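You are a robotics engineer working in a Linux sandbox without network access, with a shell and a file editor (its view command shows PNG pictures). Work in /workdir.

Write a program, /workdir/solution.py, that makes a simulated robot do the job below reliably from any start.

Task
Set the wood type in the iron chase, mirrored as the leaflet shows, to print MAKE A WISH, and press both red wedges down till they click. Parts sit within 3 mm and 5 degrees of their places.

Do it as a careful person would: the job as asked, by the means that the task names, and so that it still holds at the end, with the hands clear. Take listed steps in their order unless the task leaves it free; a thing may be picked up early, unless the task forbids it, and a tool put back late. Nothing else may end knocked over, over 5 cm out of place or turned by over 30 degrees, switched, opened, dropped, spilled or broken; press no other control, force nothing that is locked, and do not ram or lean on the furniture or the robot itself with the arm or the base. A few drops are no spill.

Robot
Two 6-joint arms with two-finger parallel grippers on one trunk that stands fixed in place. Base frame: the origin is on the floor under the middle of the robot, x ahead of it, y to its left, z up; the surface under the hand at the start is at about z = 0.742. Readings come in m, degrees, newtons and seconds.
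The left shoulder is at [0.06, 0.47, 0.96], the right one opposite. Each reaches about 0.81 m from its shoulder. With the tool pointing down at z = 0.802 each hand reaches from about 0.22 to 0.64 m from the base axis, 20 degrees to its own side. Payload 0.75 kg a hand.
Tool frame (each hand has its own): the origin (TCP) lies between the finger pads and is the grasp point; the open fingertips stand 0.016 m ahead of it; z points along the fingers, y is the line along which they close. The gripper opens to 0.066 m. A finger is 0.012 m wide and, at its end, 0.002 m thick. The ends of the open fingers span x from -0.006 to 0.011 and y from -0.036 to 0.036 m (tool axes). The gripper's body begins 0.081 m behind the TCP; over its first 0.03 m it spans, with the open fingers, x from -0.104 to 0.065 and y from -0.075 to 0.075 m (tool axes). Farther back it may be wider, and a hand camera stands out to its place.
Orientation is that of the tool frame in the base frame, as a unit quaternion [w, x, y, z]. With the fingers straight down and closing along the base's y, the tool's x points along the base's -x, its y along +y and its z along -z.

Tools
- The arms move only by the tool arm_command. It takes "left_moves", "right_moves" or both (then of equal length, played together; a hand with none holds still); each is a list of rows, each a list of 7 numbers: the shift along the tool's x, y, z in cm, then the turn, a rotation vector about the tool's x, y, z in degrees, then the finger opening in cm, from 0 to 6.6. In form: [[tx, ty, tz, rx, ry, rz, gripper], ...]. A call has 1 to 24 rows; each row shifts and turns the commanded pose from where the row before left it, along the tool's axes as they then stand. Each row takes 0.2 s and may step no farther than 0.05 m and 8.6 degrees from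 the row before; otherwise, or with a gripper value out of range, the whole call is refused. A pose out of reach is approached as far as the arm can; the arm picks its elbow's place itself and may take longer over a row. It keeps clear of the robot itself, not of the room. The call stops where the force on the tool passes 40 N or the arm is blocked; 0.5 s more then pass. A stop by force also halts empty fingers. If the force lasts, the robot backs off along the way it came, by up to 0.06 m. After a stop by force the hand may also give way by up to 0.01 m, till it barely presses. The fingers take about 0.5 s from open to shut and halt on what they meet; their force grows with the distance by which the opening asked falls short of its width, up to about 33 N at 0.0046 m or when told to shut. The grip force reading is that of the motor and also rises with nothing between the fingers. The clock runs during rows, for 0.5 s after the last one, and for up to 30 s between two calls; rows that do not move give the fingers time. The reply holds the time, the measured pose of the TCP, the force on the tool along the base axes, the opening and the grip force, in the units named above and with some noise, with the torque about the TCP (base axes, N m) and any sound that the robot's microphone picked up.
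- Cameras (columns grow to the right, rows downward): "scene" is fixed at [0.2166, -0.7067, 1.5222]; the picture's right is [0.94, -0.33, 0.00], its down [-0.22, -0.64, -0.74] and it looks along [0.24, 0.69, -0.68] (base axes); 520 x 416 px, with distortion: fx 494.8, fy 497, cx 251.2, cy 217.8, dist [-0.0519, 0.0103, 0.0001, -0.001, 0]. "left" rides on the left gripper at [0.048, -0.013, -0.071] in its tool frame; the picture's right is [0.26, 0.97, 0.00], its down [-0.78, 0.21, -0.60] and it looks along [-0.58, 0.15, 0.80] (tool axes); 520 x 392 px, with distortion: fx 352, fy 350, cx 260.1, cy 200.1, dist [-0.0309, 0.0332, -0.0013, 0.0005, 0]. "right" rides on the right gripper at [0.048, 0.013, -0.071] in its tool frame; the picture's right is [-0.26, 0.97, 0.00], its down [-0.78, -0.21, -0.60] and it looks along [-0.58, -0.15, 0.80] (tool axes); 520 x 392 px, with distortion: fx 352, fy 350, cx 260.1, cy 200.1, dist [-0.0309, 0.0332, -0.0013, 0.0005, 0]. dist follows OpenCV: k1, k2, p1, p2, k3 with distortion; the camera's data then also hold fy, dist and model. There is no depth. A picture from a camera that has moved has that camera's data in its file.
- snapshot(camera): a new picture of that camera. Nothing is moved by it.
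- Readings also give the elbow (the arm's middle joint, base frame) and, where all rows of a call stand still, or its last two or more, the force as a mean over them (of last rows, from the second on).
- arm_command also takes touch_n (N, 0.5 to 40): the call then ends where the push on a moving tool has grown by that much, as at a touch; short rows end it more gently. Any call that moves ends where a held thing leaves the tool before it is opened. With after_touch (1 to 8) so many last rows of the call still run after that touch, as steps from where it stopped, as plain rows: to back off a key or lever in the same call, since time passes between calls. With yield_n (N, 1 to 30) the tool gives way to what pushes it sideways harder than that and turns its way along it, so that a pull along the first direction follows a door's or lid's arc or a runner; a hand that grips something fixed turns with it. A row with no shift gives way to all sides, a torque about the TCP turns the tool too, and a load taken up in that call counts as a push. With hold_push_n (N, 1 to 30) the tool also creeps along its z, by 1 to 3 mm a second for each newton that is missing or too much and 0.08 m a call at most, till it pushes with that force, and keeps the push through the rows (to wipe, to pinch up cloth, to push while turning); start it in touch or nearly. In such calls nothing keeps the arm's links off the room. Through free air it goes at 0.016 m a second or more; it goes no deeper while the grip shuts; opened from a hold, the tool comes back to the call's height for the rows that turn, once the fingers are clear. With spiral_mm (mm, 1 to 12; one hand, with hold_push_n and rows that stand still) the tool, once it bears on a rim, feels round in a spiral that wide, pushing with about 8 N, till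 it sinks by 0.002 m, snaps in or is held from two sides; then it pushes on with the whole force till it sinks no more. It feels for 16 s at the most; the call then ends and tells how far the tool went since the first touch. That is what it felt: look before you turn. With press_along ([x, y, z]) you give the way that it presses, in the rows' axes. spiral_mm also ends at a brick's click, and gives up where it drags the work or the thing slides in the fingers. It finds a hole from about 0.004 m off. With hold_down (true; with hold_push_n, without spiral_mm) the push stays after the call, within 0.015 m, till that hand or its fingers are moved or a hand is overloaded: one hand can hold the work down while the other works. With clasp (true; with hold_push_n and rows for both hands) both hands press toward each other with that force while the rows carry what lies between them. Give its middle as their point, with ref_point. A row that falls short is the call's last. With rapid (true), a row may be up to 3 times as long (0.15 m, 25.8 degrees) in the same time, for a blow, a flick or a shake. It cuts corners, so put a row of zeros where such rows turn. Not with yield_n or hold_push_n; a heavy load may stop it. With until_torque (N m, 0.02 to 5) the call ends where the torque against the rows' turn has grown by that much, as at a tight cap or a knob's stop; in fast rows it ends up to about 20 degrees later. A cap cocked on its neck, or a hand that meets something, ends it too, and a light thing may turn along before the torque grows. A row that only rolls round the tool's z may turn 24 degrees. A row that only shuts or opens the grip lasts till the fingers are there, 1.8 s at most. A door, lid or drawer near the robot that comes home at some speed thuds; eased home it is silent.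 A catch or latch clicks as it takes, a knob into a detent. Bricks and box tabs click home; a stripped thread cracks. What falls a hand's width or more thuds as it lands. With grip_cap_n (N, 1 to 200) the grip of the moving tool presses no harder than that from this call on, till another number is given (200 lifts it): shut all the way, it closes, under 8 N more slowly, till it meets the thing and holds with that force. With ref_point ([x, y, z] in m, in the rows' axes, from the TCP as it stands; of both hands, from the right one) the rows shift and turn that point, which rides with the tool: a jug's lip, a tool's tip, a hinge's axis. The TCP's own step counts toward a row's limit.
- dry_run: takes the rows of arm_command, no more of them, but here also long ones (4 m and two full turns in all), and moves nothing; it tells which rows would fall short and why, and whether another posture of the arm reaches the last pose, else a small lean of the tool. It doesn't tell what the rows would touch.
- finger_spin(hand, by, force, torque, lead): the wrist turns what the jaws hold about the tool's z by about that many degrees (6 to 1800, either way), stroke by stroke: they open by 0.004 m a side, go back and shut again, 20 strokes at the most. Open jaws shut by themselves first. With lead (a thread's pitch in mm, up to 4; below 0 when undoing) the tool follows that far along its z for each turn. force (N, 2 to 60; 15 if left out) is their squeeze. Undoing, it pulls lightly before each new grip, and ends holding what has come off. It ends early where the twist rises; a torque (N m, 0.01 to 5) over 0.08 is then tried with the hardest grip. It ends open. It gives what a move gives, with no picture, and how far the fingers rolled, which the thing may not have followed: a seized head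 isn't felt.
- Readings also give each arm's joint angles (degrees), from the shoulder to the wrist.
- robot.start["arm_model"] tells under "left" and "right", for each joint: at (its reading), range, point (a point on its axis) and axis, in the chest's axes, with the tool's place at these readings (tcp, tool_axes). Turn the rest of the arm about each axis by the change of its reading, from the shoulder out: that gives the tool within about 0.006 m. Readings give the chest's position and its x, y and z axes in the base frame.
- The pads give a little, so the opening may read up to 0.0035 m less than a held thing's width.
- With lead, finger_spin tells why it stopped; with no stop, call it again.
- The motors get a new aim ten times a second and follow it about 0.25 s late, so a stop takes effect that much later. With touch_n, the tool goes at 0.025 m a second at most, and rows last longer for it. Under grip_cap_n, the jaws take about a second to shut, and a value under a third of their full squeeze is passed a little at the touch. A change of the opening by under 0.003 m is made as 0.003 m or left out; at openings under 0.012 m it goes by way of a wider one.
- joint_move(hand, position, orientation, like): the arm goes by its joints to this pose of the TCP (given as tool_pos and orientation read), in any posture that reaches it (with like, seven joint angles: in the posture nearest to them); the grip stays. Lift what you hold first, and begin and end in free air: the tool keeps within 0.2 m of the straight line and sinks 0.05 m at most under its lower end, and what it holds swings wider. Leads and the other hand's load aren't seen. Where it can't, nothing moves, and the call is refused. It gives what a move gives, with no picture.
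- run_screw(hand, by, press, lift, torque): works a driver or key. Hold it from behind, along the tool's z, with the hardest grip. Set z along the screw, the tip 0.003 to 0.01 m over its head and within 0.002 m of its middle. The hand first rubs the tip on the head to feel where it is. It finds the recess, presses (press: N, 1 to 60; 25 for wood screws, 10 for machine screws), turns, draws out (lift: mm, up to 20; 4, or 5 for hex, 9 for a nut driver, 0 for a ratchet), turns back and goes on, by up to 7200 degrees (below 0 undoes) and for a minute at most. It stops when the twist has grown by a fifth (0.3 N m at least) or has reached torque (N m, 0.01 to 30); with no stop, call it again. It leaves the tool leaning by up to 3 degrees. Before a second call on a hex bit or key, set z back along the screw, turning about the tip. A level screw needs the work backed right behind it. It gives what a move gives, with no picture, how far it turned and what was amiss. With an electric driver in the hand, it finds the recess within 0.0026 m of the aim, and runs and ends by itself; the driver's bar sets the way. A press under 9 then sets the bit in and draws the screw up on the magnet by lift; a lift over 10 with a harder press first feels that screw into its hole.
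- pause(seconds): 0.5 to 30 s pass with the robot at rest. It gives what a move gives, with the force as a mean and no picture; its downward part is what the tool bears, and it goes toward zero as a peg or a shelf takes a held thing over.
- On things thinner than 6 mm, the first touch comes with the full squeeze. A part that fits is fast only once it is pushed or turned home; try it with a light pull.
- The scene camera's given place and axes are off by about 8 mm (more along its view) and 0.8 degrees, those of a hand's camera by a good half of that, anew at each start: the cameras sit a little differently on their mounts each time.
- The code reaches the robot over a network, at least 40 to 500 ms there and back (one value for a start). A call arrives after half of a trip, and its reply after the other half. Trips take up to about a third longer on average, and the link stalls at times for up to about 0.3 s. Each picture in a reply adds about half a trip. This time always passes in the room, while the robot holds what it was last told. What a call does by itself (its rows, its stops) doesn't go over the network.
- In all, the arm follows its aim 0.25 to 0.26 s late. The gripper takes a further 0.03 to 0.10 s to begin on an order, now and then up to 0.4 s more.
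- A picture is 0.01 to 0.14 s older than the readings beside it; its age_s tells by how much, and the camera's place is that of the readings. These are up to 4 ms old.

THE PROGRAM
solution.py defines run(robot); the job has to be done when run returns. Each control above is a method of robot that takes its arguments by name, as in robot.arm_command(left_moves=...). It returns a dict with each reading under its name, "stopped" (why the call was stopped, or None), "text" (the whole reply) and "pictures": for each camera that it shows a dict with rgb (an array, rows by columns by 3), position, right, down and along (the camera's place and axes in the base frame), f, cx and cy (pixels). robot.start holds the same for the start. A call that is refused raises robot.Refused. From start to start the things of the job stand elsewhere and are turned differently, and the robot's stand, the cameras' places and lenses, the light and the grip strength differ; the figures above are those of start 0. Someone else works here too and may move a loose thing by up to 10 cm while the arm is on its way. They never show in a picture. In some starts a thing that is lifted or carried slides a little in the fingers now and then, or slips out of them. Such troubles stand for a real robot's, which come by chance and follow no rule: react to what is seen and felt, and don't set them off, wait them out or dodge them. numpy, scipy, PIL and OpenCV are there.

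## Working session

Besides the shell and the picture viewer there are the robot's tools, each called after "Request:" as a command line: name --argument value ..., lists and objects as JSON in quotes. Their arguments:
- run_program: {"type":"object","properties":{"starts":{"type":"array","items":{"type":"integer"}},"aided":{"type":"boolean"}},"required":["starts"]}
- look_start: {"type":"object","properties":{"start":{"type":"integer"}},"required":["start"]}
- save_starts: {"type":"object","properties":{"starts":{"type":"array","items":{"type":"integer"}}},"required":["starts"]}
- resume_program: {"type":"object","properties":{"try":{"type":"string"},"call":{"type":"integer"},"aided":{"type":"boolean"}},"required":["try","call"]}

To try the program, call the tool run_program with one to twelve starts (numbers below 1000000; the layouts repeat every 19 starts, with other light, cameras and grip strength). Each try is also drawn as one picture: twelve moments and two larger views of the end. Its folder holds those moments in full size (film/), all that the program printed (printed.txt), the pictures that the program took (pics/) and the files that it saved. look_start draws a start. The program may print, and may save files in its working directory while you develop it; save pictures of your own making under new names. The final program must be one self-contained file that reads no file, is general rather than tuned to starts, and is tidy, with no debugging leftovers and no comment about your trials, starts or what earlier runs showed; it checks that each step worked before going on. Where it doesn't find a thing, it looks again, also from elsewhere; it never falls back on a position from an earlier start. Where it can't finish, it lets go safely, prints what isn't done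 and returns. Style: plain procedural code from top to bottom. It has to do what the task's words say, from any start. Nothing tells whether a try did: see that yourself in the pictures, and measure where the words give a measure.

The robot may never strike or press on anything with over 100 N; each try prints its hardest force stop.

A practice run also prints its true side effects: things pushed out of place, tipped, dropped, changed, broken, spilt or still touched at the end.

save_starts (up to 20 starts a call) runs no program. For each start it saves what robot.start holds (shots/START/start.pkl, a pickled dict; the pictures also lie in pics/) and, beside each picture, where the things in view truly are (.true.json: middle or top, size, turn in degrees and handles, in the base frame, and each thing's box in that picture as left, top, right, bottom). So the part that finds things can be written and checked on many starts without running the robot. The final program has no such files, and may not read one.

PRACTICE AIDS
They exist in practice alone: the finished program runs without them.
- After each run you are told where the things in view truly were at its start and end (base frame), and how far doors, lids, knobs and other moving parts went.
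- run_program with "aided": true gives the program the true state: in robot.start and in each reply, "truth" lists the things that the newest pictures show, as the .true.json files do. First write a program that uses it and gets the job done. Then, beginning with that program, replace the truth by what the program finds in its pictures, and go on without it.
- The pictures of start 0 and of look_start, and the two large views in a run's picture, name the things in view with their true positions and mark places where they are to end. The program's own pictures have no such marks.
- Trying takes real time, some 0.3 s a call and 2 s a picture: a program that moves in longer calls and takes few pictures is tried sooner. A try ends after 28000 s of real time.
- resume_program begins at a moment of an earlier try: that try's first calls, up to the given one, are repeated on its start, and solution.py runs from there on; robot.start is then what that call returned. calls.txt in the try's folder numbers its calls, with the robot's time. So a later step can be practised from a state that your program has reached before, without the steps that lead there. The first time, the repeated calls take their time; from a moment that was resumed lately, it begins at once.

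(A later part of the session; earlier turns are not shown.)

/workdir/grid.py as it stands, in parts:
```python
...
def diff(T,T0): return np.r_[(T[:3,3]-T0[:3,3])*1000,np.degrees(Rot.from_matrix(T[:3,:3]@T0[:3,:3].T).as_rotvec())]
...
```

View /workdir/v/a.png

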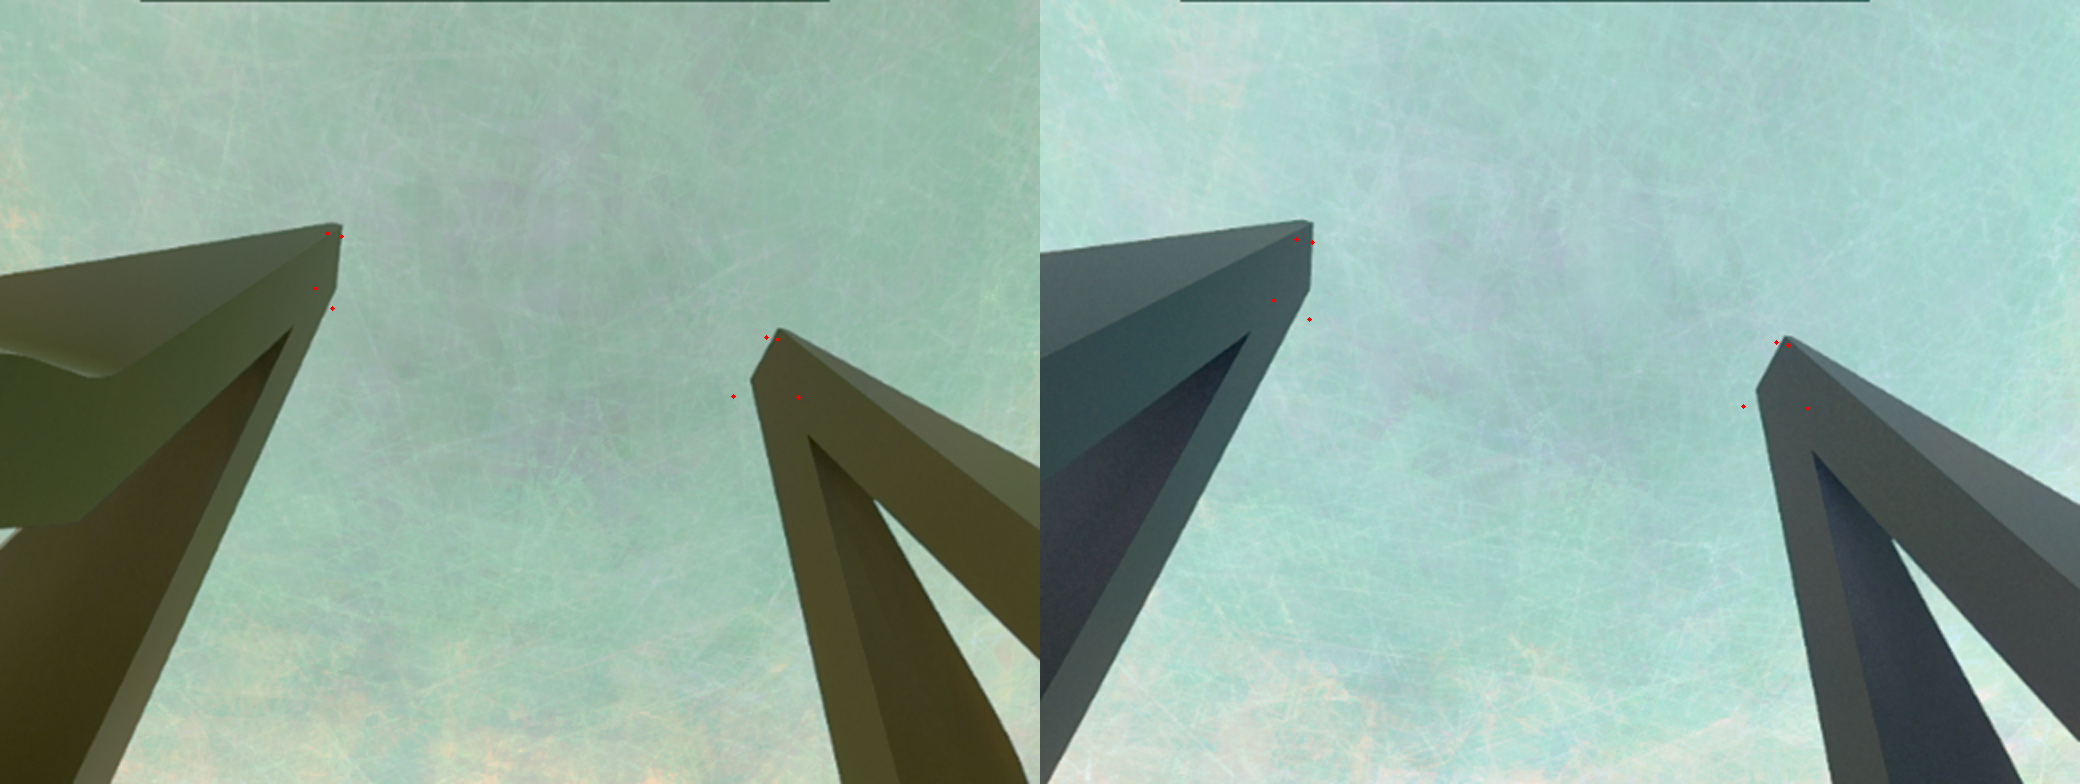

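```bash
cd /workdir; df -h . | tail -1; mkdir -p src; cat > src/10_geometry.py <<'E'
import cv2
import numpy as np
from scipy.spatial.transform import Rotation

MM = 0.001
MAT = 0.742                     # height of the cutting mat
UP = np.array([0.0, 0.0, 1.0])
DOWN = np.diag([-1.0, 1.0, -1.0, 1.0])


class Trouble(Exception):
    """A step did not work out."""


# ---------------------------------------------------------------- poses

def shift(x, y, z):
    pose = np.eye(4)
    pose[:3, 3] = x, y, z
    return pose


def turn(axis, degrees):
    """Turns about x, y or z; degrees may be an array."""
    angle = np.radians(degrees)
    i, j = {'x': (1, 2), 'y': (2, 0), 'z': (0, 1)}[axis]
    pose = np.tile(np.eye(4), np.shape(angle) + (1, 1))
    pose[..., i, i] = pose[..., j, j] = np.cos(angle)
    pose[..., j, i] = np.sin(angle)
    pose[..., i, j] = -np.sin(angle)
    return pose


def inverse(pose):
    out = np.array(pose)
    out[..., :3, :3] = np.swapaxes(pose[..., :3, :3], -1, -2)
    out[..., :3, 3] = -np.einsum('...ij,...j->...i', out[..., :3, :3], pose[..., :3, 3])
    return out


def apply(pose, points):
    return points @ np.swapaxes(pose[..., :3, :3], -1, -2) + pose[..., None, :3, 3]


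def twist(v):
    """The pose with shift v[:3] and rotation vector v[3:]."""
    pose = shift(*v[:3])
    pose[:3, :3] = cv2.Rodrigues(np.array(v[3:], float))[0]
    return pose


def nudge(pose, v):
    """Shifts a pose by v[:3] and turns it about its own origin by v[3:], along the outer axes."""
    out = twist(v)
    out[:3, :3] = out[:3, :3] @ pose[:3, :3]
    out[:3, 3] += pose[:3, 3]
    return out


def change(start, end):
    """The nudge that takes start to end."""
    spin = Rotation.from_matrix(end[:3, :3] @ start[:3, :3].T).as_rotvec()
    return np.r_[end[:3, 3] - start[:3, 3], spin]


def apart(a, b):
    """Distance and angle (degrees) between two poses."""
    v = change(a, b)
    return np.linalg.norm(v[:3]), np.degrees(np.linalg.norm(v[3:]))


def lifted(pose, height):
    return shift(0, 0, height) @ pose


def heading(pose):
    return np.degrees(np.arctan2(pose[1, 0], pose[0, 0]))


def hand_pose(position, yaw, pitch=0.0, roll=0.0):
    """Fingers down; a positive pitch raises the camera."""
    return shift(*position) @ turn('z', yaw) @ DOWN @ turn('y', pitch) @ turn('x', roll)


def spread(metres, degrees):
    return np.r_[np.ones(3) * metres, np.radians(np.ones(3) * degrees)]


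E
cat > src/20_arms.py <<'E'
# ---------------------------------------------------------------- arm model

# Joints: waist, shoulder (from upright), elbow (from straight), forearm roll, wrist pitch, wrist roll.
JOINT_LOW = np.array([-170.0, -20.0, 17.0, -100.0, 14.0, -168.0])
JOINT_HIGH = np.array([170.0, 77.0, 150.0, 100.0, 121.0, 168.0])
FRICTION = np.array([0.2, 0.7, 0.45, 0.25, 0.28, 0.3])      # first guess of each joint's lag, degrees
OPEN = 0.066


def forward(arm, q):
    upper, fore, hand = arm['links']
    return (shift(*arm['shoulder']) @ turn('z', q[0]) @ turn('y', q[1]) @ shift(0, 0, upper)
            @ turn('y', q[2]) @ shift(0, 0, fore) @ turn('z', q[3]) @ turn('y', q[4])
            @ turn('z', q[5]) @ shift(0, 0, hand))


def backward(arm, pose):
    """Joint angles for one or many tool poses; the elbow is straight where a pose is too far."""
    upper, fore, hand = arm['links']
    wrist = pose[..., :3, 3] - hand * pose[..., :3, 2] - arm['shoulder']
    out = np.hypot(wrist[..., 0], wrist[..., 1])
    bend = np.arccos(np.clip((out ** 2 + wrist[..., 2] ** 2 - upper ** 2 - fore ** 2) / (2 * upper * fore), -1, 1))
    lean = np.arctan2(out, wrist[..., 2]) - np.arctan2(fore * np.sin(bend), upper + fore * np.cos(bend))
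    waist = np.arctan2(wrist[..., 1], wrist[..., 0])
    r = turn('y', -np.degrees(lean + bend)) @ turn('z', -np.degrees(waist)) @ pose
    return np.degrees(np.stack([waist, lean, bend, np.arctan2(r[..., 1, 2], r[..., 0, 2]),
                                np.arccos(np.clip(r[..., 2, 2], -1, 1)),
                                np.arctan2(r[..., 2, 1], -r[..., 2, 0])], -1))


def tool_at(arm, q):
    """Where the tool truly is at these joint readings."""
    return arm['base'] @ forward(arm, q + arm['offsets'])


def joints_for(arm, pose):
    return backward(arm, inverse(arm['base']) @ pose) - arm['offsets']


def margin(arm, pose):
    """Degrees left to the nearest joint limit; below zero the pose is out of reach."""
    q = joints_for(arm, pose)
    return np.minimum(q - JOINT_LOW, JOINT_HIGH - q).min(-1)


def read_pose(reply, side):
    w, x, y, z = reply[side + '_orientation']
    pose = shift(*reply[side + '_tool_pos'])
    pose[:3, :3] = Rotation.from_quat([x, y, z, w]).as_matrix()
    return pose


def frame(axes, position):
    pose = shift(*position)
    u, _, v = np.linalg.svd(np.transpose(axes))
    pose[:3, :3] = u @ v
    return pose


def camera_reading(picture):
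    return frame([picture['right'], picture['down'], picture['along']], picture['position'])


def make_arm(robot, side):
    model = robot.start['arm_model'][side]
    chest = np.array(robot.start['chest position'])
    points = np.array([model['point'][1], model['point'][3], model['point'][5], model['tcp']])
    reading = frame(model['tool_axes'], robot.start[side + '_tool_pos'])
    mount = inverse(reading) @ camera_reading(robot.start['pictures'][side])
    arm = {'robot': robot, 'side': side, 'shoulder': points[0] + chest,
           'links': np.linalg.norm(np.diff(points, axis=0), axis=1),
           'base': np.eye(4), 'offsets': np.zeros(6), 'given mount': mount, 'mount': mount,
           'aim': reading, 'lag': np.array([-FRICTION, FRICTION]), 'opening': OPEN, 'width': OPEN,
           'heard': '', 'stopped': None}
    arm['q'] = backward(arm, reading)
    return arm


# ---------------------------------------------------------------- moving

def tool(arm):
    return tool_at(arm, arm['q'])


def take_reading(arm, reply):
    arm['q'] = backward(arm, read_pose(reply, arm['side']))
    arm['width'] = reply[arm['side'] + '_gripper_width']
    arm['heard'] += reply['text']


def send(arm, aims, **options):
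    """Plays a list of joint aims as rows. False if the robot stopped on the way."""
    rows, last = [], arm['aim']
    for q in aims:
        goal = forward(arm, q)
        distance, angle = apart(last, goal)
        pieces = int(max(distance / 0.049, angle / 8.5)) + 1
        step = change(last, goal) / pieces
        for _ in range(pieces):
            axes = last[:3, :3]
            rows.append([*(step[:3] @ axes * 100), *np.degrees(step[3:] @ axes), arm['opening'] * 100])
            last = nudge(last, step)
    for first in range(0, len(rows), 24):
        moves = {arm['side'] + '_moves': np.array(rows[first:first + 24]).tolist()}
        reply = arm['robot'].arm_command(**moves, **options)
        take_reading(arm, reply)
        arm['stopped'] = reply['stopped']
        if reply['stopped']:
            arm['aim'] = forward(arm, arm['q'])
            return False
    arm['aim'] = last
    return True


def joint_path(arm, goals, pace):
    """Joint angles, one set a row, along straight lines through the goals."""
    fine, lengths, q0 = [arm['q']], [0.0], arm['q']
    for goal in goals:
        q1 = joints_for(arm, goal)
        p0, p1 = tool_at(arm, q0)[:3, 3], goal[:3, 3]
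        count = int(max(np.linalg.norm(p1 - p0) / 0.02, np.abs(q1 - q0).max() / 6)) + 2
        for t in np.arange(1, count + 1) / count:
            pose = tool_at(arm, q0 + t * (q1 - q0))
            pose[:3, 3] = p0 + t * (p1 - p0)
            q = joints_for(arm, pose)
            q[2] = max(q[2], JOINT_LOW[2] - 5)
            q[5] = (q[5] - fine[-1][5] + 180) % 360 - 180 + fine[-1][5]
            distance, angle = apart(forward(arm, fine[-1]), forward(arm, q))
            lengths.append(lengths[-1] + max(distance / pace, angle / 8.0) + 1e-6)
            fine.append(q)
        q0 = q1
    total = lengths[-1]
    speeds = np.ones(int(np.ceil(total)) + (total > 0.6))
    speeds[[0, -1]] = 0.5
    marks = np.cumsum(speeds) / speeds.sum() * total
    return np.transpose([np.interp(marks, lengths, column) for column in np.transpose(fine)])


def move(arm, *goals, pace=0.04, free=True, still=0):
    """Moves through the goals, aiming each joint ahead by the lag that its friction causes.

    In free air the lags are learned from where the joints come to rest.
    """
    path = joint_path(arm, goals, pace)
    middle = arm['lag'].mean(0)
    reached, ways, aims = arm['q'].copy(), np.zeros(6), []
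    for q in path:
        moving = np.abs(q - reached) > 0.03
        ways[moving] = np.sign(q - reached)[moving]
        reached[moving] = q[moving]
        aims.append(q + np.select([ways > 0, ways < 0], [arm['lag'][1], arm['lag'][0]], middle))
    arrived = send(arm, aims + aims[-1:] * still)
    if arrived and free:
        lag = aims[-1] - arm['q']
        for j in np.nonzero(ways)[0]:
            k = int(ways[j] > 0)
            arm['lag'][k, j] += np.clip(0.8 * (lag[j] - arm['lag'][k, j]), -0.3, 0.3)
    return arrived


def settle(arm, goal, tolerance, tries=4):
    """Corrects until the tool is within the tolerance of the goal."""
    for attempt in range(tries + 1):
        distance, angle = apart(tool(arm), goal)
        if distance < tolerance and angle < 0.7:
            return True
        if attempt == tries or not move(arm, goal):
            return False


def set_opening(arm, opening, rows=2, **options):
    arm['opening'] = opening
    return send(arm, [arm['q'] + arm['lag'].mean(0)] * rows, **options)


E
cat > src/30_camera.py <<'E'
# ---------------------------------------------------------------- pictures

def project(view, points):
    """Pixels of points that are given in the camera's axes."""
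    depth = np.maximum(points[..., 2], 0.005)
    x, y = points[..., 0] / depth, points[..., 1] / depth
    k1, k2, p1, p2, k3 = view['dist']
    r = np.minimum(x * x + y * y, 1.5)
    radial = 1 + r * (k1 + r * (k2 + r * k3))
    return np.stack([view['f'] * (x * radial + 2 * p1 * x * y + p2 * (r + 2 * x * x)) + view['cx'],
                     view['fy'] * (y * radial + p1 * (r + 2 * y * y) + 2 * p2 * x * y) + view['cy']], -1)


def pixels_of(view, points):
    return project(view, apply(inverse(view['pose']), points))


def rays(view, pixels):
    lens = np.array([[view['f'], 0, view['cx']], [0, view['fy'], view['cy']], [0, 0, 1]])
    flat = cv2.undistortPoints(np.array(pixels, float).reshape(-1, 1, 2), lens, np.array(view['dist'], float))
    return np.c_[flat.reshape(-1, 2), np.ones(len(flat))]


def on_level(camera, directions, height):
    along = directions @ camera[:3, :3].T
    return camera[:3, 3] + along * ((height - camera[2, 3]) / np.minimum(along[:, 2], -1e-3))[:, None]


def place_view(arm, view):
    view['tool'] = tool_at(arm, view['q'])
    view['pose'] = view['tool'] @ arm['mount']


def look(arm):
    """A new picture from the arm's camera, with the camera's true pose."""
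    view = dict(arm['robot'].snapshot(camera=arm['side'])['pictures'][arm['side']])
    view['q'] = arm['q'] = backward(arm, camera_reading(view) @ inverse(arm['given mount']))
    view['width'], view['side'] = arm['width'], arm['side']
    place_view(arm, view)
    return view


# ---------------------------------------------------------------- calibration on the mat's grid

GRID, FINE_GRID = 0.05, 0.01


def grid_pixels(view):
    """Points on the thin bright lines of the green mat: pixels, normals and strengths."""
    smooth = cv2.medianBlur(view['rgb'], 9).astype(np.float32)
    green = (smooth[..., 1] > 1.17 * smooth[..., 0]) & (smooth[..., 1] > smooth[..., 2]) & (smooth[..., 1] > 40)
    green = cv2.erode(green.astype(np.uint8), np.ones((9, 9)), borderValue=0) > 0
    bright = cv2.GaussianBlur(np.log(view['rgb'].sum(2, dtype=np.float32) + 20), (0, 0), 1.3)
    gy, gx = np.gradient(bright)
    gxy, gxx = np.gradient(gx)
    gyy = np.gradient(gy, axis=0)
    mean, split = (gxx + gyy) / 2, np.hypot((gxx - gyy) / 2, gxy)
    across = 0.5 * np.arctan2(2 * gxy, gxx - gyy) + np.pi / 2
    nx, ny, strength = np.cos(across), np.sin(across), split - mean
    step = (gx * nx + gy * ny) / np.maximum(strength, 1e-9)
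    ridge = (green & (strength > 0.003) & (mean + split > -0.3 * strength)
             & (np.maximum(np.abs(step * nx), np.abs(step * ny)) < 0.55))
    rows, columns = np.nonzero(ridge)
    normals = np.c_[nx[ridge], ny[ridge]]
    return np.c_[columns, rows] + step[ridge, None] * normals, normals, strength[ridge]


def least_squares(residuals, size, weigh, rounds):
    """Reweighted Gauss-Newton from zero: the solution, its residuals, weights and Jacobian."""
    x = np.zeros(size)
    for _ in range(rounds):
        r = residuals(x)
        jacobian = np.stack([(residuals(x + 1e-6 * e) - r) / 1e-6 for e in np.eye(size)], 1)
        w = weigh(r)
        x = x - np.linalg.lstsq(jacobian * np.sqrt(w)[:, None], r * np.sqrt(w), rcond=None)[0]
    return x, residuals(x), w, jacobian


def pose_on_grid(view):
    """The camera's pose that the grid shows (up to whole squares) and its covariance, or None."""
    pixels, normals, strength = grid_pixels(view)
    if len(pixels) < 500:
        return None
    camera = view['pose']
    ray, ray_along, ray_across = (rays(view, pixels + d) for d in (0, normals[:, ::-1] * [-1, 1], normals))
    spots = on_level(camera, ray, MAT)
    run = np.abs(on_level(camera, ray_along, MAT) - spots)
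    keep = (run[:, :2].min(1) < 0.27 * run.max(1)) & (np.linalg.norm(spots - camera[:3, 3], axis=1) < 0.5)
    keep &= np.arange(len(keep)) % (keep.sum() // 4000 + 1) == 0
    ray, ray_along, ray_across, strength = ray[keep], ray_along[keep], ray_across[keep], strength[keep]
    axis = np.argmin(run[keep, :2], 1)
    if min((axis == 0).sum(), (axis == 1).sum()) < 150:
        return None
    every = np.arange(len(axis))

    def coordinate(pose, directions=ray):
        return on_level(pose, directions, MAT)[every, axis]

    planes = np.cross(ray, ray_along)
    planes /= np.linalg.norm(planes, axis=1)[:, None]
    spin = least_squares(lambda v: (planes @ nudge(camera, np.r_[0, 0, 0, v])[:3, :3].T)[every, 1 - axis],
                         3, lambda r: strength / (1 + (r / 0.03) ** 2), 10)[0]
    camera = nudge(camera, np.r_[0, 0, 0, spin])
    heights = np.arange(-25, 26) * MM
    phases = np.array([[(strength ** 2 * np.exp(2j * np.pi * coordinate(lifted(camera, h)) / GRID))[axis == a].sum()
                        for a in (0, 1)] for h in heights])
    best = np.argmax(np.abs(phases).sum(1))
    camera = shift(*(-np.angle(phases[best]) * GRID / (2 * np.pi)), heights[best]) @ camera
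    for period, slack, power in ((GRID, 6, 2), (GRID, 3, 2), (GRID, 1.5, 2), (FINE_GRID, 1, 1), (FINE_GRID, 0.5, 1)):
        lines = np.round(coordinate(camera) / period) * period
        pixel = np.abs(coordinate(camera, ray_across) - coordinate(camera))
        v, r, w, jacobian = least_squares(lambda v: (coordinate(nudge(camera, v)) - lines) / pixel, 6,
                                          lambda r: strength ** power / (1 + (r / slack) ** 2) ** 2, 6)
        camera = nudge(camera, v)
    if np.average(np.abs(r) < 0.7, weights=strength) < 0.7:
        return None
    information = jacobian.T @ (jacobian * w[:, None]) / w.sum() * len(r) / 10
    return camera, np.linalg.inv(information) + np.diag(spread(0.2 * MM, 0.04) ** 2)


CALIBRATION_SPREAD = np.r_[np.radians([1.5, 1.5, 1.5, 2.5, 2.5, 2.5]), 0.03, 0.03, 0.006,
                           np.radians([0.4, 0.4]), spread(0.005, 0.6)]


def set_calibration(arm, x):
    arm['offsets'] = np.degrees(x[:6])
    arm['base'] = shift(*arm['shoulder']) @ twist(np.r_[x[6:11], 0]) @ shift(*-arm['shoulder'])
    arm['mount'] = twist(x[11:]) @ arm['given mount']


def calibrate(arm, sightings):
    """Fits the joints' zeros, the arm's foot and the camera's seat to poses seen on the grid."""
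    def residuals(x):
        set_calibration(arm, x)
        errors = [weight @ change(tool_at(arm, q) @ arm['mount'], seen) for q, seen, weight in sightings]
        return np.concatenate(errors + [x / CALIBRATION_SPREAD])

    def weigh(r):
        misfit = (r[:6 * len(sightings)].reshape(-1, 6) ** 2).mean(1)
        return np.r_[np.repeat(1 / (1 + misfit / max(4, 3 * np.median(misfit))), 6), np.ones(len(CALIBRATION_SPREAD))]

    r = least_squares(residuals, len(CALIBRATION_SPREAD), weigh, 6)[1]
    return np.sqrt((r[:6 * len(sightings)].reshape(-1, 6) ** 2).mean(1))


E
cat > dev.py <<'E'

# ---- development recorder
import pickle as _pickle, time as _time, traceback as _tb
np.set_printoptions(precision=2,suppress=True,linewidth=170)
REC={'calls':[],'notes':[]}
_log=open('log.txt','w')
def note(*a):
    print(f"[{len(REC['calls'])}]",*a,file=_log,flush=True)
def keep(tag,x): REC['notes'].append((len(REC['calls']),tag,x))
def _strip(r):
    r=dict(r)
    if 'pictures' in r: r['pictures']={c:{k:v for k,v in p.items() if k!='rgb'} for c,p in r['pictures'].items()}
    return r
class _Rec:
    def __init__(s,r): s._r=r;s.start=r.start;s.Refused=r.Refused;REC['start']=_strip(r.start)
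    def __getattr__(s,n):
        def f(**k):
            try: r=getattr(s._r,n)(**k)
            except s._r.Refused as e:
                note('REFUSED',n,e);raise
            REC['calls'].append((n,k,_strip(r)))
            ex=[l for l in r['text'].split('\n') if not l.startswith(('left_','right_','t:','chest','left joints','right joints','taken'))]
            if r['stopped'] or ex: note('   >>',n,r['stopped'],ex)
            return r
        return f
_run=run
def run(robot):
    t=_time.time();c=_time.process_time()
    try: _run(_Rec(robot))
    except Exception:
        note(_tb.format_exc());raise
    finally:
        note('real',round(_time.time()-t),'cpu',round(_time.process_time()-c))
        _pickle.dump(REC,open('rec.pkl','wb'))
E
cat > exp1.py <<'E'
CAL_POSES=[((0.33,0.12,0.99),0,25,0),((0.42,0.16,0.97),0,20,8),((0.40,0.30,0.98),0,30,-8),((0.45,0.22,0.93),70,20,0),
           ((0.36,0.08,0.90),100,25,10),((0.33,0.27,0.86),60,0,-12),((0.50,0.25,0.87),0,-12,0),((0.42,0.12,0.90),-60,0,10),((0.34,0.2,0.92),-110,22,-8),((0.30,0.1,0.86),-30,28,0)]
def run(robot):
    arms={s:make_arm(robot,s) for s in('left','right')}
    truth=robot.start['truth']
    sg={'left':1,'right':-1}
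    def park(a): move(a,hand_pose((0.30,0.40*sg[a['side']],0.95),0))
    park(arms['right'])
    for s,a in arms.items():
        S=[];k=sg[s]
        for p,y,pi,ro in CAL_POSES:
            goal=hand_pose((p[0],p[1]*k,p[2]),y*k,pi,ro*k)
            m=margin(a,goal)
            if m<0: note('skip',p,m);continue
            move(a,goal,still=1);e=change(goal,tool(a));v=look(a)
            keep('view',{k_:x for k_,x in v.items() if k_!='rgb'})
            t=_time.time();o=pose_on_grid(v)
            if o is None: note('nogrid');continue
            d=change(v['pose'],o[0])
            S.append((v['q'],o[0],np.linalg.inv(np.linalg.cholesky(o[1]))))
            r=calibrate(a,S)
            note(s,'err',e[:3]*1000,'innov',d[:3]*1000,np.degrees(d[3:]),'sd',np.sqrt(np.diag(o[1]))[:3]*1000,r,round(_time.time()-t,2))
        note(a['offsets'],change(a['given mount'],a['mount'])[:3]*1000,a['lag'])
        keep('cal',{k_:x for k_,x in a.items() if k_ not in('robot','heard')})
        def shot(goal,tag):
            if margin(a,goal)<0: return False
            move(a,goal,still=1);e=change(goal,tool(a));v=look(a);v['tag']=tag
            keep('view',{k_:x for k_,x in v.items() if k_!='rgb'});note(tag,'err',e[:3]*1000,np.degrees(e[3:]));return True
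        for t in truth:
            c=np.array(t['centre'])
            if not any(w in t['name'] for w in('block','wedge','chase')): continue
            if (c[1]>0.0)!=(s=='left'): continue
            if 'chase' in t['name']:
                for y,dy in((90,-0.05),(90,0.05),(0,0),(-90,0.05),(-90,-0.04)): shot(hand_pose((c[0],c[1]+dy,0.82),y,15),t['name'])
                continue
            n=0
            for y,pi in [(-60*k,20),(60*k,-15),(0,20),(130*k,20),(-120*k,0),(60*k,20),(90*k,-20),(30*k,-25)]:
                g=hand_pose((c[0],c[1],0.835),y,pi)@shift(0.008,0,0)
                n+=shot(g,t['name'])
                if n>=(5 if 'wedge' in t['name'] else 2): break
        p0=np.array([0.33,0.08*k,0.85])
        for o in(0.05,0.034,0.02,0.0,0.066):
            set_opening(a,o,3);shot(hand_pose(p0,0,25),'fingers')
        rng=np.random.default_rng(0)
        for i in range(8):
            p0=p0+rng.normal(size=3)*0.003*(1+3*(i%2));goal=hand_pose(p0,0,25);out=[]
            for j in range(3):
                move(a,goal);out.append(change(goal,tool(a))[:3]*1000)
            note('servo',*out)
        park(a)
E
cat src/10_geometry.py src/20_arms.py src/30_camera.py exp1.py dev.py > solution.py; python3 - <<'E'
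import pickle,os
os.chdir('/workdir')
exec(open('solution.py').read())
class R: pass
Ms=[]
for i in range(19):
    r=R();r.start=pickle.load(open(f'shots/{i}/start.pkl','rb'))
    a=make_arm(r,'left');Ms.append(change(np.eye(4),a['mount']))
    if i<2:
        print(a['q'],a['links']*1000,apart(forward(a,a['q']),a['aim']))
        print([round(float(margin(a,hand_pose(*c))),1) for c in CAL_POSES])
        print(joint_path(a,[hand_pose(*CAL_POSES[4])],0.04)[[0,1,-2,-1]])
print(np.mean(Ms,0)*1000,np.std(Ms,0)*1000)
E
```

```text
/dev/vda        252G  1.6G   80G   2% /
[-43.57  30.43  68.86  -0.02  81.61 -43.38] [305.83 299.97 199.73] (np.float64(1.2719202621569003e-16), np.float64(1.98749971422375e-14))
[17.3, 23.3, 10.3, 43.4, 18.0, 46.5, 38.8, 30.5, 45.7, 23.5]
[[ -43.84   30.11   69.87   -0.2    79.91  -47.27]
 [ -44.39   29.52   71.87   -0.56   76.5   -55.03]
 [ -51.04   27.86   91.68   -4.81   34.84 -146.27]
 [ -51.34   28.03   92.32   -4.97   33.07 -150.04]]
[-53.38  34.67  60.57   0.08  85.79 -53.18] [305.85 300.04 199.73] (np.float64(5.721958498152797e-17), np.float64(2.262551408693208e-14))
[17.3, 23.3, 10.3, 43.4, 18.0, 46.4, 38.8, 30.5, 45.6, 23.6]
[[ -53.27   34.17   61.95   -0.1    83.9   -56.68]
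 [ -53.04   33.21   64.66   -0.48   80.13  -63.68]
 [ -51.33   27.95   91.44   -4.84   35.   -146.53]
 [ -51.33   28.     92.35   -4.98   33.08 -150.02]]
[  48.09  -12.68  -71.53 -543.97 -418.79 1263.72] [0.27 0.27 0.13 0.8  0.72 0.94]
```

Request:
run_program --starts '[0,4,7]' --aided true

```text
start 0: the program ran to its end; ended at 290 s after 201 calls; force stops 0; side effects: none; picture: runs/005_start0/film.png
truly, at the start (base frame, m): letter m block middle [0.508, -0.158, 0.764], turned -17.0 degrees; letter a block middle [0.454, 0.009, 0.764], turned 91.0 degrees; letter k block middle [0.379, -0.254, 0.764], turned -69.0 degrees; letter e block middle [0.403, -0.122, 0.764], turned -15.0 degrees; blank spacer block middle [0.46, -0.306, 0.753], turned 98.0 degrees; letter a block middle [0.519, -0.208, 0.764], turned -85.0 degrees; star block middle [0.321, -0.051, 0.754], turned 21.0 degrees; letter w block middle [0.454, -0.115, 0.764], turned -95.0 degrees; letter i block middle [0.297, -0.271, 0.754], turned -146.0 degrees; letter s block middle [0.519, -0.022, 0.764], turned -91.0 degrees; letter h block middle [0.389, 0.009, 0.764], turned -90.0 degrees; exclamation mark block middle [0.519, -0.084, 0.764], turned 92.0 degrees; red wedge middle [0.324, -0.106, 0.75], turned 74.0 degrees; red wedge middle [0.503, -0.315, 0.75], turned -90.0 degrees; iron chase middle [0.474, 0.185, 0.75], turned -90.0 degrees; type tray middle [0.454, -0.115, 0.75], turned -90.0 degrees
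truly, at the end (base frame, m): letter a block middle [0.454, 0.009, 0.764], turned 91.0 degrees; letter k block middle [0.379, -0.254, 0.764], turned -69.0 degrees; blank spacer block middle [0.46, -0.306, 0.753], turned 98.0 degrees; star block middle [0.321, -0.051, 0.754], turned 21.0 degrees; letter w block middle [0.454, -0.115, 0.764], turned -95.0 degrees; letter i block middle [0.297, -0.271, 0.754], turned -146.0 degrees; letter s block middle [0.519, -0.022, 0.764], turned -91.0 degrees; exclamation mark block middle [0.519, -0.084, 0.764], turned 92.0 degrees; red wedge middle [0.503, -0.315, 0.75], turned -90.0 degrees; folded blue t-shirt middle [0.419, 0.47, 0.773], turned -89.0 degrees; folded blue t-shirt middle [0.429, 0.474, 0.752], turned -91.0 degrees; purple album page middle [0.524, -0.455, 0.756], turned -90.0 degrees; iron chase middle [0.474, 0.185, 0.75], turned -90.0 degrees; blue album page middle [0.612, -0.455, 0.756], turned -90.0 degrees; type tray middle [0.454, -0.115, 0.75], turned -90.0 degrees; yellow napkin middle [0.662, 0.433, 0.766], its own corners [[0.688, 0.53, 0.768], [0.655, 0.428, 0.742], [0.716, 0.334, 0.742], [0.728, 0.499, 0.742]], 29% lying open

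start 4: the program ran to its end; ended at 368 s after 198 calls; force stops 0; side effects: none; picture: runs/005_start4/film.png
truly, at the start (base frame, m): letter m block middle [0.551, -0.029, 0.764], turned -174.0 degrees; letter a block middle [0.504, 0.109, 0.764], turned 91.0 degrees; letter k block middle [0.346, -0.08, 0.754], turned -67.0 degrees; letter e block middle [0.421, 0.061, 0.764], turned 171.0 degrees; blank spacer block middle [0.478, -0.161, 0.763], turned -78.0 degrees; letter a block middle [0.569, -0.108, 0.764], turned -85.0 degrees; star block middle [0.35, 0.013, 0.754], turned -134.0 degrees; letter w block middle [0.354, -0.154, 0.754], turned -83.0 degrees; letter i block middle [0.456, -0.093, 0.764], turned 18.0 degrees; letter s block middle [0.569, 0.078, 0.764], turned -91.0 degrees; letter h block middle [0.439, 0.109, 0.764], turned -90.0 degrees; exclamation mark block middle [0.569, 0.016, 0.764], turned 92.0 degrees; red wedge middle [0.469, -0.024, 0.76], turned -177.0 degrees; red wedge middle [0.533, -0.197, 0.75], turned 89.0 degrees; type tray middle [0.504, -0.015, 0.75], turned -90.0 degrees; iron chase middle [0.524, 0.285, 0.75], turned -90.0 degrees
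truly, at the end (base frame, m): letter m block middle [0.551, -0.029, 0.764], turned -174.0 degrees; letter a block middle [0.504, 0.109, 0.764], turned 91.0 degrees; letter k block middle [0.346, -0.08, 0.754], turned -67.0 degrees; letter e block middle [0.421, 0.061, 0.764], turned 171.0 degrees; blank spacer block middle [0.478, -0.161, 0.763], turned -78.0 degrees; letter a block middle [0.569, -0.108, 0.764], turned -85.0 degrees; star block middle [0.35, 0.013, 0.754], turned -134.0 degrees; letter w block middle [0.354, -0.154, 0.754], turned -83.0 degrees; letter i block middle [0.456, -0.093, 0.764], turned 18.0 degrees; letter s block middle [0.569, 0.078, 0.764], turned -91.0 degrees; letter h block middle [0.439, 0.109, 0.764], turned -90.0 degrees; exclamation mark block middle [0.569, 0.016, 0.764], turned 92.0 degrees; red wedge middle [0.469, -0.024, 0.76], turned -177.0 degrees; red wedge middle [0.533, -0.197, 0.75], turned 89.0 degrees; folded blue t-shirt middle [0.469, 0.57, 0.773], turned -89.0 degrees; folded blue t-shirt middle [0.479, 0.574, 0.752], turned -91.0 degrees

start 7: the program crashed; ended at 131 s after 91 calls; force stops 0; side effects: none; picture: runs/005_start7/film.png
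truly, at the start (base frame, m): letter m block middle [0.519, -0.146, 0.764], turned -85.0 degrees; letter a block middle [0.454, 0.009, 0.764], turned 91.0 degrees; letter k block middle [0.434, -0.218, 0.764], turned 144.0 degrees; letter e block middle [0.322, -0.056, 0.754], turned 68.0 degrees; blank spacer block middle [0.362, -0.166, 0.763], turned 1.0 degrees; letter a block middle [0.519, -0.208, 0.764], turned -85.0 degrees; star block middle [0.322, -0.139, 0.754], turned -180.0 degrees; letter w block middle [0.446, -0.083, 0.764], turned 9.0 degrees; letter i block middle [0.468, -0.313, 0.754], turned -48.0 degrees; letter s block middle [0.519, -0.022, 0.764], turned -91.0 degrees; letter h block middle [0.375, 0.095, 0.754], turned 107.0 degrees; exclamation mark block middle [0.519, -0.084, 0.764], turned 92.0 degrees; red wedge middle [0.397, -0.161, 0.76], turned 176.0 degrees; red wedge middle [0.317, -0.228, 0.75], turned -156.0 degrees; type tray middle [0.454, -0.115, 0.75], turned -90.0 degrees; iron chase middle [0.474, 0.185, 0.75], turned -90.0 degrees
truly, at the end (base frame, m): letter m block middle [0.519, -0.146, 0.764], turned -85.0 degrees; letter a block middle [0.454, 0.009, 0.764], turned 91.0 degrees; letter k block middle [0.434, -0.218, 0.764], turned 144.0 degrees; letter e block middle [0.322, -0.056, 0.754], turned 68.0 degrees; blank spacer block middle [0.362, -0.166, 0.763], turned 1.0 degrees; letter a block middle [0.519, -0.208, 0.764], turned -85.0 degrees; star block middle [0.322, -0.139, 0.754], turned -180.0 degrees; letter w block middle [0.446, -0.083, 0.764], turned 9.0 degrees; letter i block middle [0.468, -0.313, 0.754], turned -48.0 degrees; letter s block middle [0.519, -0.022, 0.764], turned -91.0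 degrees; letter h block middle [0.375, 0.095, 0.754], turned 107.0 degrees; exclamation mark block middle [0.519, -0.084, 0.764], turned 92.0 degrees; red wedge middle [0.397, -0.161, 0.76], turned 176.0 degrees; red wedge middle [0.317, -0.228, 0.75], turned -156.0 degrees; folded blue t-shirt middle [0.419, 0.47, 0.773], turned -89.0 degrees; type tray middle [0.454, -0.115, 0.75], turned -90.0 degrees
solution.py:375: RuntimeWarning: invalid value encountered in divide
  v, r, w, jacobian = least_squares(lambda v: (coordinate(nudge(camera, v)) - lines) / pixel, 6,
solution.py:375: RuntimeWarning: divide by zero encountered in divide
  v, r, w, jacobian = least_squares(lambda v: (coordinate(nudge(camera, v)) - lines) / pixel, 6,
 ** On entry to DLASCL parameter number  4 had an illegal value
 ** On entry to DLASCL parameter number  4 had an illegal value
Traceback (most recent call last):
  File "solution.py", line 487, in run
    try: _run(_Rec(robot))
         ~~~~^^^^^^^^^^^^^
  File "solution.py", line 425, in run
    t=_time.time();o=pose_on_grid(v)
                     ~~~~~~~~~~~~^^^
  File "solution.py", line 375, in pose_on_grid
    v, r, w, jacobian = least_squares(lambda v: (coordinate(nudge(camera, v)) - lines) / pixel, 6,
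                        ~~~~~~~~~~~~~^^^^^^^^^^^^^^^^^^^^^^^^^^^^^^^^^^^^^^^^^^^^^^^^^^^^^^^^^^^^^
  File "solution.py", line 338, in least_squares
    x = x - np.linalg.lstsq(jacobian * np.sqrt(w)[:, None], r * np.sqrt(w), rcond=None)[0]
            ~~~~~~~~~~~~~~~^^^^^^^^^^^^^^^^^^^^^^^^^^^^^^^^^^^^^^^^^^^^^^^^^^^^^^^^^^^^
numpy.linalg.LinAlgError: SVD did not converge in Linear Least Squares
```

```bash
cd /workdir; cut -c1-190 runs/005_start0/log.txt | grep -v "block err" | head -70; tail -1 runs/005_start0/log.txt; grep -A3 "right err" runs/005_start4/log.txt | cut -c1-170; grep "right err" runs/005_start7/log.txt | cut -c1-150; ls runs/005_start7/pics | tail -4
```

```text
[3] left err [ 0.9 -0.7 -1.7] innov [-14.91 -22.25   3.33] [ 1.79 -1.13 -1.31] sd [0.51 0.55 0.35] [0.02] 0.09
[5] left err [ 0.06 -0.24  0.05] innov [-0.66  1.36  0.16] [ 0.21 -0.   -0.04] sd [0.49 0.51 0.31] [0.22 0.23] 0.11
[7] left err [ 1.23 -1.74 -3.3 ] innov [ 1.24 -0.8  -0.75] [ 0.15 -0.1  -0.12] sd [0.55 0.53 0.28] [0.25 0.25 0.14] 0.1
[9] left err [-0.81  0.89 -2.25] innov [ 5.07 -1.82 -1.09] [ 0.35  0.01 -0.08] sd [0.51 0.5  0.26] [0.3  0.34 0.15 0.27] 0.1
[11] left err [-0.38  0.97  0.86] innov [-0.07  0.32 -0.19] [-0.04  0.09  0.01] sd [0.43 0.4  0.24] [0.29 0.33 0.2  0.33 0.2 ] 0.12
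[13] left err [ 0.64 -0.65  0.43] innov [ 0.21 -0.42 -0.01] [ 0.05 -0.   -0.02] sd [0.39 0.35 0.38] [0.3  0.32 0.3  0.27 0.3  0.28] 0.12
[15] left err [-0.73 -0.25 -2.02] innov [-0.45  0.15 -0.2 ] [ 0.05 -0.08 -0.01] sd [0.34 0.38 0.3 ] [0.32 0.34 0.26 0.33 0.3  0.36 0.37] 0.13
[17] left err [-2.67  0.09  0.24] innov [ 0.05 50.09  0.16] [-0.05 -0.01  0.02] sd [0.35 0.37 0.29] [ 0.33  0.34  0.25  0.33  0.31  0.36  0.35 79.35] 0.15
[19] left err [3.64 0.77 2.47] innov [-0.01  0.14  0.14] [-0.05  0.04 -0.03] sd [0.38 0.5  0.32] [ 0.33  0.32  0.27  0.39  0.35  0.34  0.35 79.35  0.27] 0.15
[21] left err [ 0.97 -0.42  0.44] innov [ 0.23 -0.05 -0.16] [0.   0.02 0.01] sd [0.73 0.47 0.35] [ 0.3   0.36  0.31  0.39  0.33  0.35  0.32 79.35  0.33  0.27] 0.16
[21] [-0.79 -0.45  0.12  2.53  0.33  0.26] [ 3.41 -6.27 -6.07] [[-0.18 -0.76 -0.05 -0.45 -0.19 -0.09]
 [ 0.14  0.32  0.36  0.49 -0.18  0.19]]
[33] iron chase err [-2.22  0.93  1.59] [-0.19  0.17  0.2 ]
[35] iron chase err [-0.74  0.27  1.24] [-0.32 -0.05  0.03]
[37] iron chase err [ 0.49 -0.62  0.76] [-0.35 -0.26  0.36]
[39] iron chase err [ 0.46 -0.44 -0.82] [-0.28  0.03  0.15]
[41] iron chase err [-0.37 -1.16  0.43] [-0.19 -0.26  0.09]
[44] fingers err [ 0.12  2.83 -0.15] [ 0.49 -0.03 -0.28]
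[47] fingers err [0.37 1.33 0.21] [ 0.25 -0.04  0.24]
[50] fingers err [-0.29 -0.19  0.34] [ 0.29 -0.26 -0.11]
[53] fingers err [-1.25 -1.07 -0.81] [-0.07  0.08 -0.16]
[56] fingers err [ 0.13 -0.27 -0.63] [-0.13  0.08  0.09]
[59] servo [ 2.55  1.17 -0.97] [1.43 0.29 1.58] [-0.31  0.22  1.04]
[62] servo [ 0.41  1.05 -1.37] [-0.02 -0.04 -0.71] [-0.03 -0.14 -0.41]
[65] servo [-0.07  0.41  0.59] [ 1.17 -0.02 -0.96] [ 0.04 -1.41 -0.31]
[68] servo [ 0.18 -0.33  1.73] [-1.27  0.9  -2.36] [-0.84  0.89 -0.16]
[71] servo [0.35 0.89 1.23] [-0.41  0.61 -0.9 ] [-0.    0.4  -0.89]
[74] servo [-0.06 -0.75 -0.59] [-0.41 -0.15  1.33] [ 0.25 -0.95  1.2 ]
[77] servo [ 0.02  0.25 -0.18] [ 0.23  0.14 -0.07] [0.33 0.04 0.13]
[80] servo [-0.45  0.78 -0.48] [ 0.07 -0.04 -0.47] [-0.63  0.58 -0.37]
[83] right err [-0.4  0.1 -1.9] innov [-13.38 -15.66   8.98] [ 2.12  0.54 -3.79] sd [0.59 1.04 0.42] [0.03] 0.07
[85] right err [-0.91  0.73 -1.84] innov [-0.56  0.36 -0.87] [-0.17 -0.07 -0.01] sd [0.5  0.52 0.29] [0.3  0.22] 0.08
[87] right err [ 0.51  1.68 -5.13] innov [ 1.39  1.   -0.81] [-0.07 -0.16  0.25] sd [1.05 1.25 0.43] [0.33 0.2  0.12] 0.09
[89] right err [-1.28 -0.18 -3.92] innov [-5.37 -0.57  0.08] [ 0.06 -0.14  0.06] sd [0.71 0.81 0.27] [0.33 0.24 0.15 0.12] 0.1
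[91] right err [-1.05  0.54  1.6 ] innov [-0.63 -0.05  0.07] [ 0.16 -0.02  0.11] sd [1.48 0.76 0.51] [0.27 0.23 0.27 0.36 0.31] 0.1
[93] right err [-0.88  1.34 -0.13] innov [ 0.04 -0.71 -0.01] [0.18 0.09 0.04] sd [1.4  2.66 1.49] [0.25 0.26 0.27 0.39 0.29 0.28] 0.11
[95] right err [ 0.09  1.28 -0.76] innov [-0.57 -0.05 -0.98] [ 0.06 -0.26  0.05] sd [0.71 0.79 0.67] [0.29 0.29 0.33 0.4  0.32 0.27 0.61] 0.13
[97] right err [-0.64 -0.46  0.46] innov [ 0.3  -0.42 -0.47] [0.12 0.06 0.01] sd [0.63 0.47 0.32] [0.3  0.41 0.34 0.4  0.43 0.25 0.58 0.47] 0.14
[99] right err [ 1.01 -0.27  1.95] innov [ 0.48 -0.07 -0.07] [ 0.03  0.08 -0.01] sd [0.44 0.45 0.35] [0.26 0.45 0.33 0.47 0.48 0.22 0.58 0.37 0.26] 0.14
[101] right err [ 1.6  -0.33  0.83] innov [ 0.37 -0.14 -0.01] [ 0.02  0.11 -0.04] sd [0.9  0.44 0.27] [0.27 0.46 0.32 0.45 0.51 0.24 0.61 0.35 0.28 0.32] 0.15
[101] [-0.6  -0.56  0.17  2.02 -2.29  2.44] [-0.42 -4.54 -6.46] [[-0.16 -0.92  0.16 -0.63 -0.11 -0.01]
 [ 0.2   0.06  0.36  0.   -0.38  0.36]]
[141] red wedge err [ 0.8   0.46 -4.18] [-0.24 -0.04 -0.26]
[143] red wedge err [-0.82 -1.93 -2.86] [-0.26  0.24 -0.35]
[145] red wedge err [ 1.85 -0.7   1.46] [ 0.   -0.6   0.13]
[147] red wedge err [ 0.29 -0.47  0.48] [ 0.06 -0.24 -0.11]
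[150] red wedge err [-0.38  0.34  1.28] [-0.05 -0.18  0.39]
[152] red wedge err [-3.13  0.64 -3.42] [ 0.38  0.59 -0.13]
[154] red wedge err [-1.8   1.14 -2.23] [0.02 0.45 0.13]
[156] red wedge err [-2.33  1.38 -0.94] [0.5  0.47 0.16]
[158] red wedge err [-1.48  1.05 -0.97] [ 0.4   0.16 -0.09]
[161] red wedge err [-0.36 -0.94 -1.13] [ 0.03  0.23 -0.1 ]
[164] fingers err [ 1.95 -0.05  1.07] [-0.52 -0.69 -0.12]
[167] fingers err [2.8  0.93 2.53] [-0.   -0.45  0.12]
[170] fingers err [2.83 1.43 3.18] [ 0.17 -0.44 -0.16]
[173] fingers err [2.04 1.35 1.09] [ 0.27 -0.33 -0.2 ]
[176] fingers err [-0.32 -2.01 -1.65] [-0.41  0.12 -0.05]
[179] servo [-0.48  0.96  0.91] [ 2.84 -0.58  0.59] [ 0.03 -0.53 -2.03]
[182] servo [ 0.81 -0.28 -0.34] [ 0.64 -0.39  0.48] [0.83 0.61 0.8 ]
[185] servo [0.4  0.06 0.07] [0.08 0.06 0.15] [-0.58  0.38 -0.6 ]
[188] servo [-1.27  0.88  0.61] [-0.25  0.27  0.8 ] [-0.38 -0.53 -0.16]
[191] servo [ 0.27 -0.2   0.82] [0.28 0.61 0.55] [-0.23 -0.48 -0.59]
[194] servo [ 0.98 -0.59  0.67] [-0.73 -1.07 -1.34] [-1.16 -0.77 -0.84]
[197] servo [-0.13  0.2   0.06] [0.44 0.69 0.23] [ 0.04 -0.01  0.52]
[200] servo [ 0.69 -0.35  1.08] [ 0.88 -0.14  0.57] [-1.68 -1.5  -1.94]
[201] real 197 cpu 4
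[201] real 197 cpu 4
[93] right err [-0.7  0.6  0.2] innov [-15.55  87.25  10.07] [1.51 0.18 0.11] sd [3.95 1.95 0.85] [0.08] 0.06
[95] right err [ 0.72 -0.97 -1.32] innov [-4.18 -2.71  0.88] [-0.04  0.22  0.06] sd [1.05 1.57 1.04] [0.1 0.1] 0.08
[97] nogrid
[99] nogrid
[101] right err [-0.46  1.03  0.97] innov [-1.24 -0.53  2.08] [ 0.04 -0.04  0.12] sd [1.47 1.16 0.39] [0.45 0.28 0.19] 0.1
[103] nogrid
[105] nogrid
[107] right err [1.42 1.16 0.07] innov [ 0.39 -1.96 -0.56] [0.01 0.19 0.07] sd [0.34 0.37 0.38] [0.48 0.36 0.22 0.14] 0.1
[109] right err [ 1.63 -1.95  2.58] innov [-0.26  0.17 -0.42] [-0.05 -0.03 -0.09] sd [1.06 0.84 1.12] [0.47 0.36 0.42 0.14 0.23] 0.09
[111] right err [1.95 0.02 1.83] innov [-0.23 -0.93 -0.47] [ 0.19 -0.12  0.04] sd [1.1  1.03 0.72] [0.44 0.38 0.46 0.16 0.24 0.4 ] 0.11
[111] [-0.23  0.31 -0.2   0.86 -0.47 -0.63] [ 2.65  3.15 -8.06] [[-0.11 -0.64 -0.56 -0.86  0.25  0.19]
 [ 0.32  0.53  0.24 -0.14  0.26  0.52]]
[113] letter m block err [-0.14 -1.61 -3.36] [-0.57  0.5   0.01]
[81] right err [ 0.5  0.4 -2.2] innov [-10.68  34.25  17.3 ] [ 1.45  3.25 -1.48] sd [0.74 0.81 0.31] [0.03] 0.08
[83] right err [ 1.11  1.41 -0.75] innov [-1.92 -2.71  0.01] [-0.15 -0.03  0.03] sd [0.73 0.72 0.38] [0.1  0.09] 0.08
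[85] right err [ 0.07 -0.66 -4.59] innov [ 1.06  1.   -0.78] [-0.   -0.12  0.2 ] sd [1.49 2.49 0.74] [0.09 0.16 0.08] 0.08
[87] right err [-0.3   1.37 -1.11] innov [ 4.8   1.35 -0.2 ] [-0.02  0.04  0.03] sd [0.72 1.01 0.26] [0.14 0.22 0.14 0.21] 0.1
[89] right err [ 1.12 -0.93  2.63] innov [ 0.17  0.58 -0.19] [0.05 0.08 0.06] sd [0.64 0.63 0.29] [0.2  0.28 0.26 0.3  0.5 ] 0.1
108_right.json
108_right.png
110_right.json
110_right.png
```

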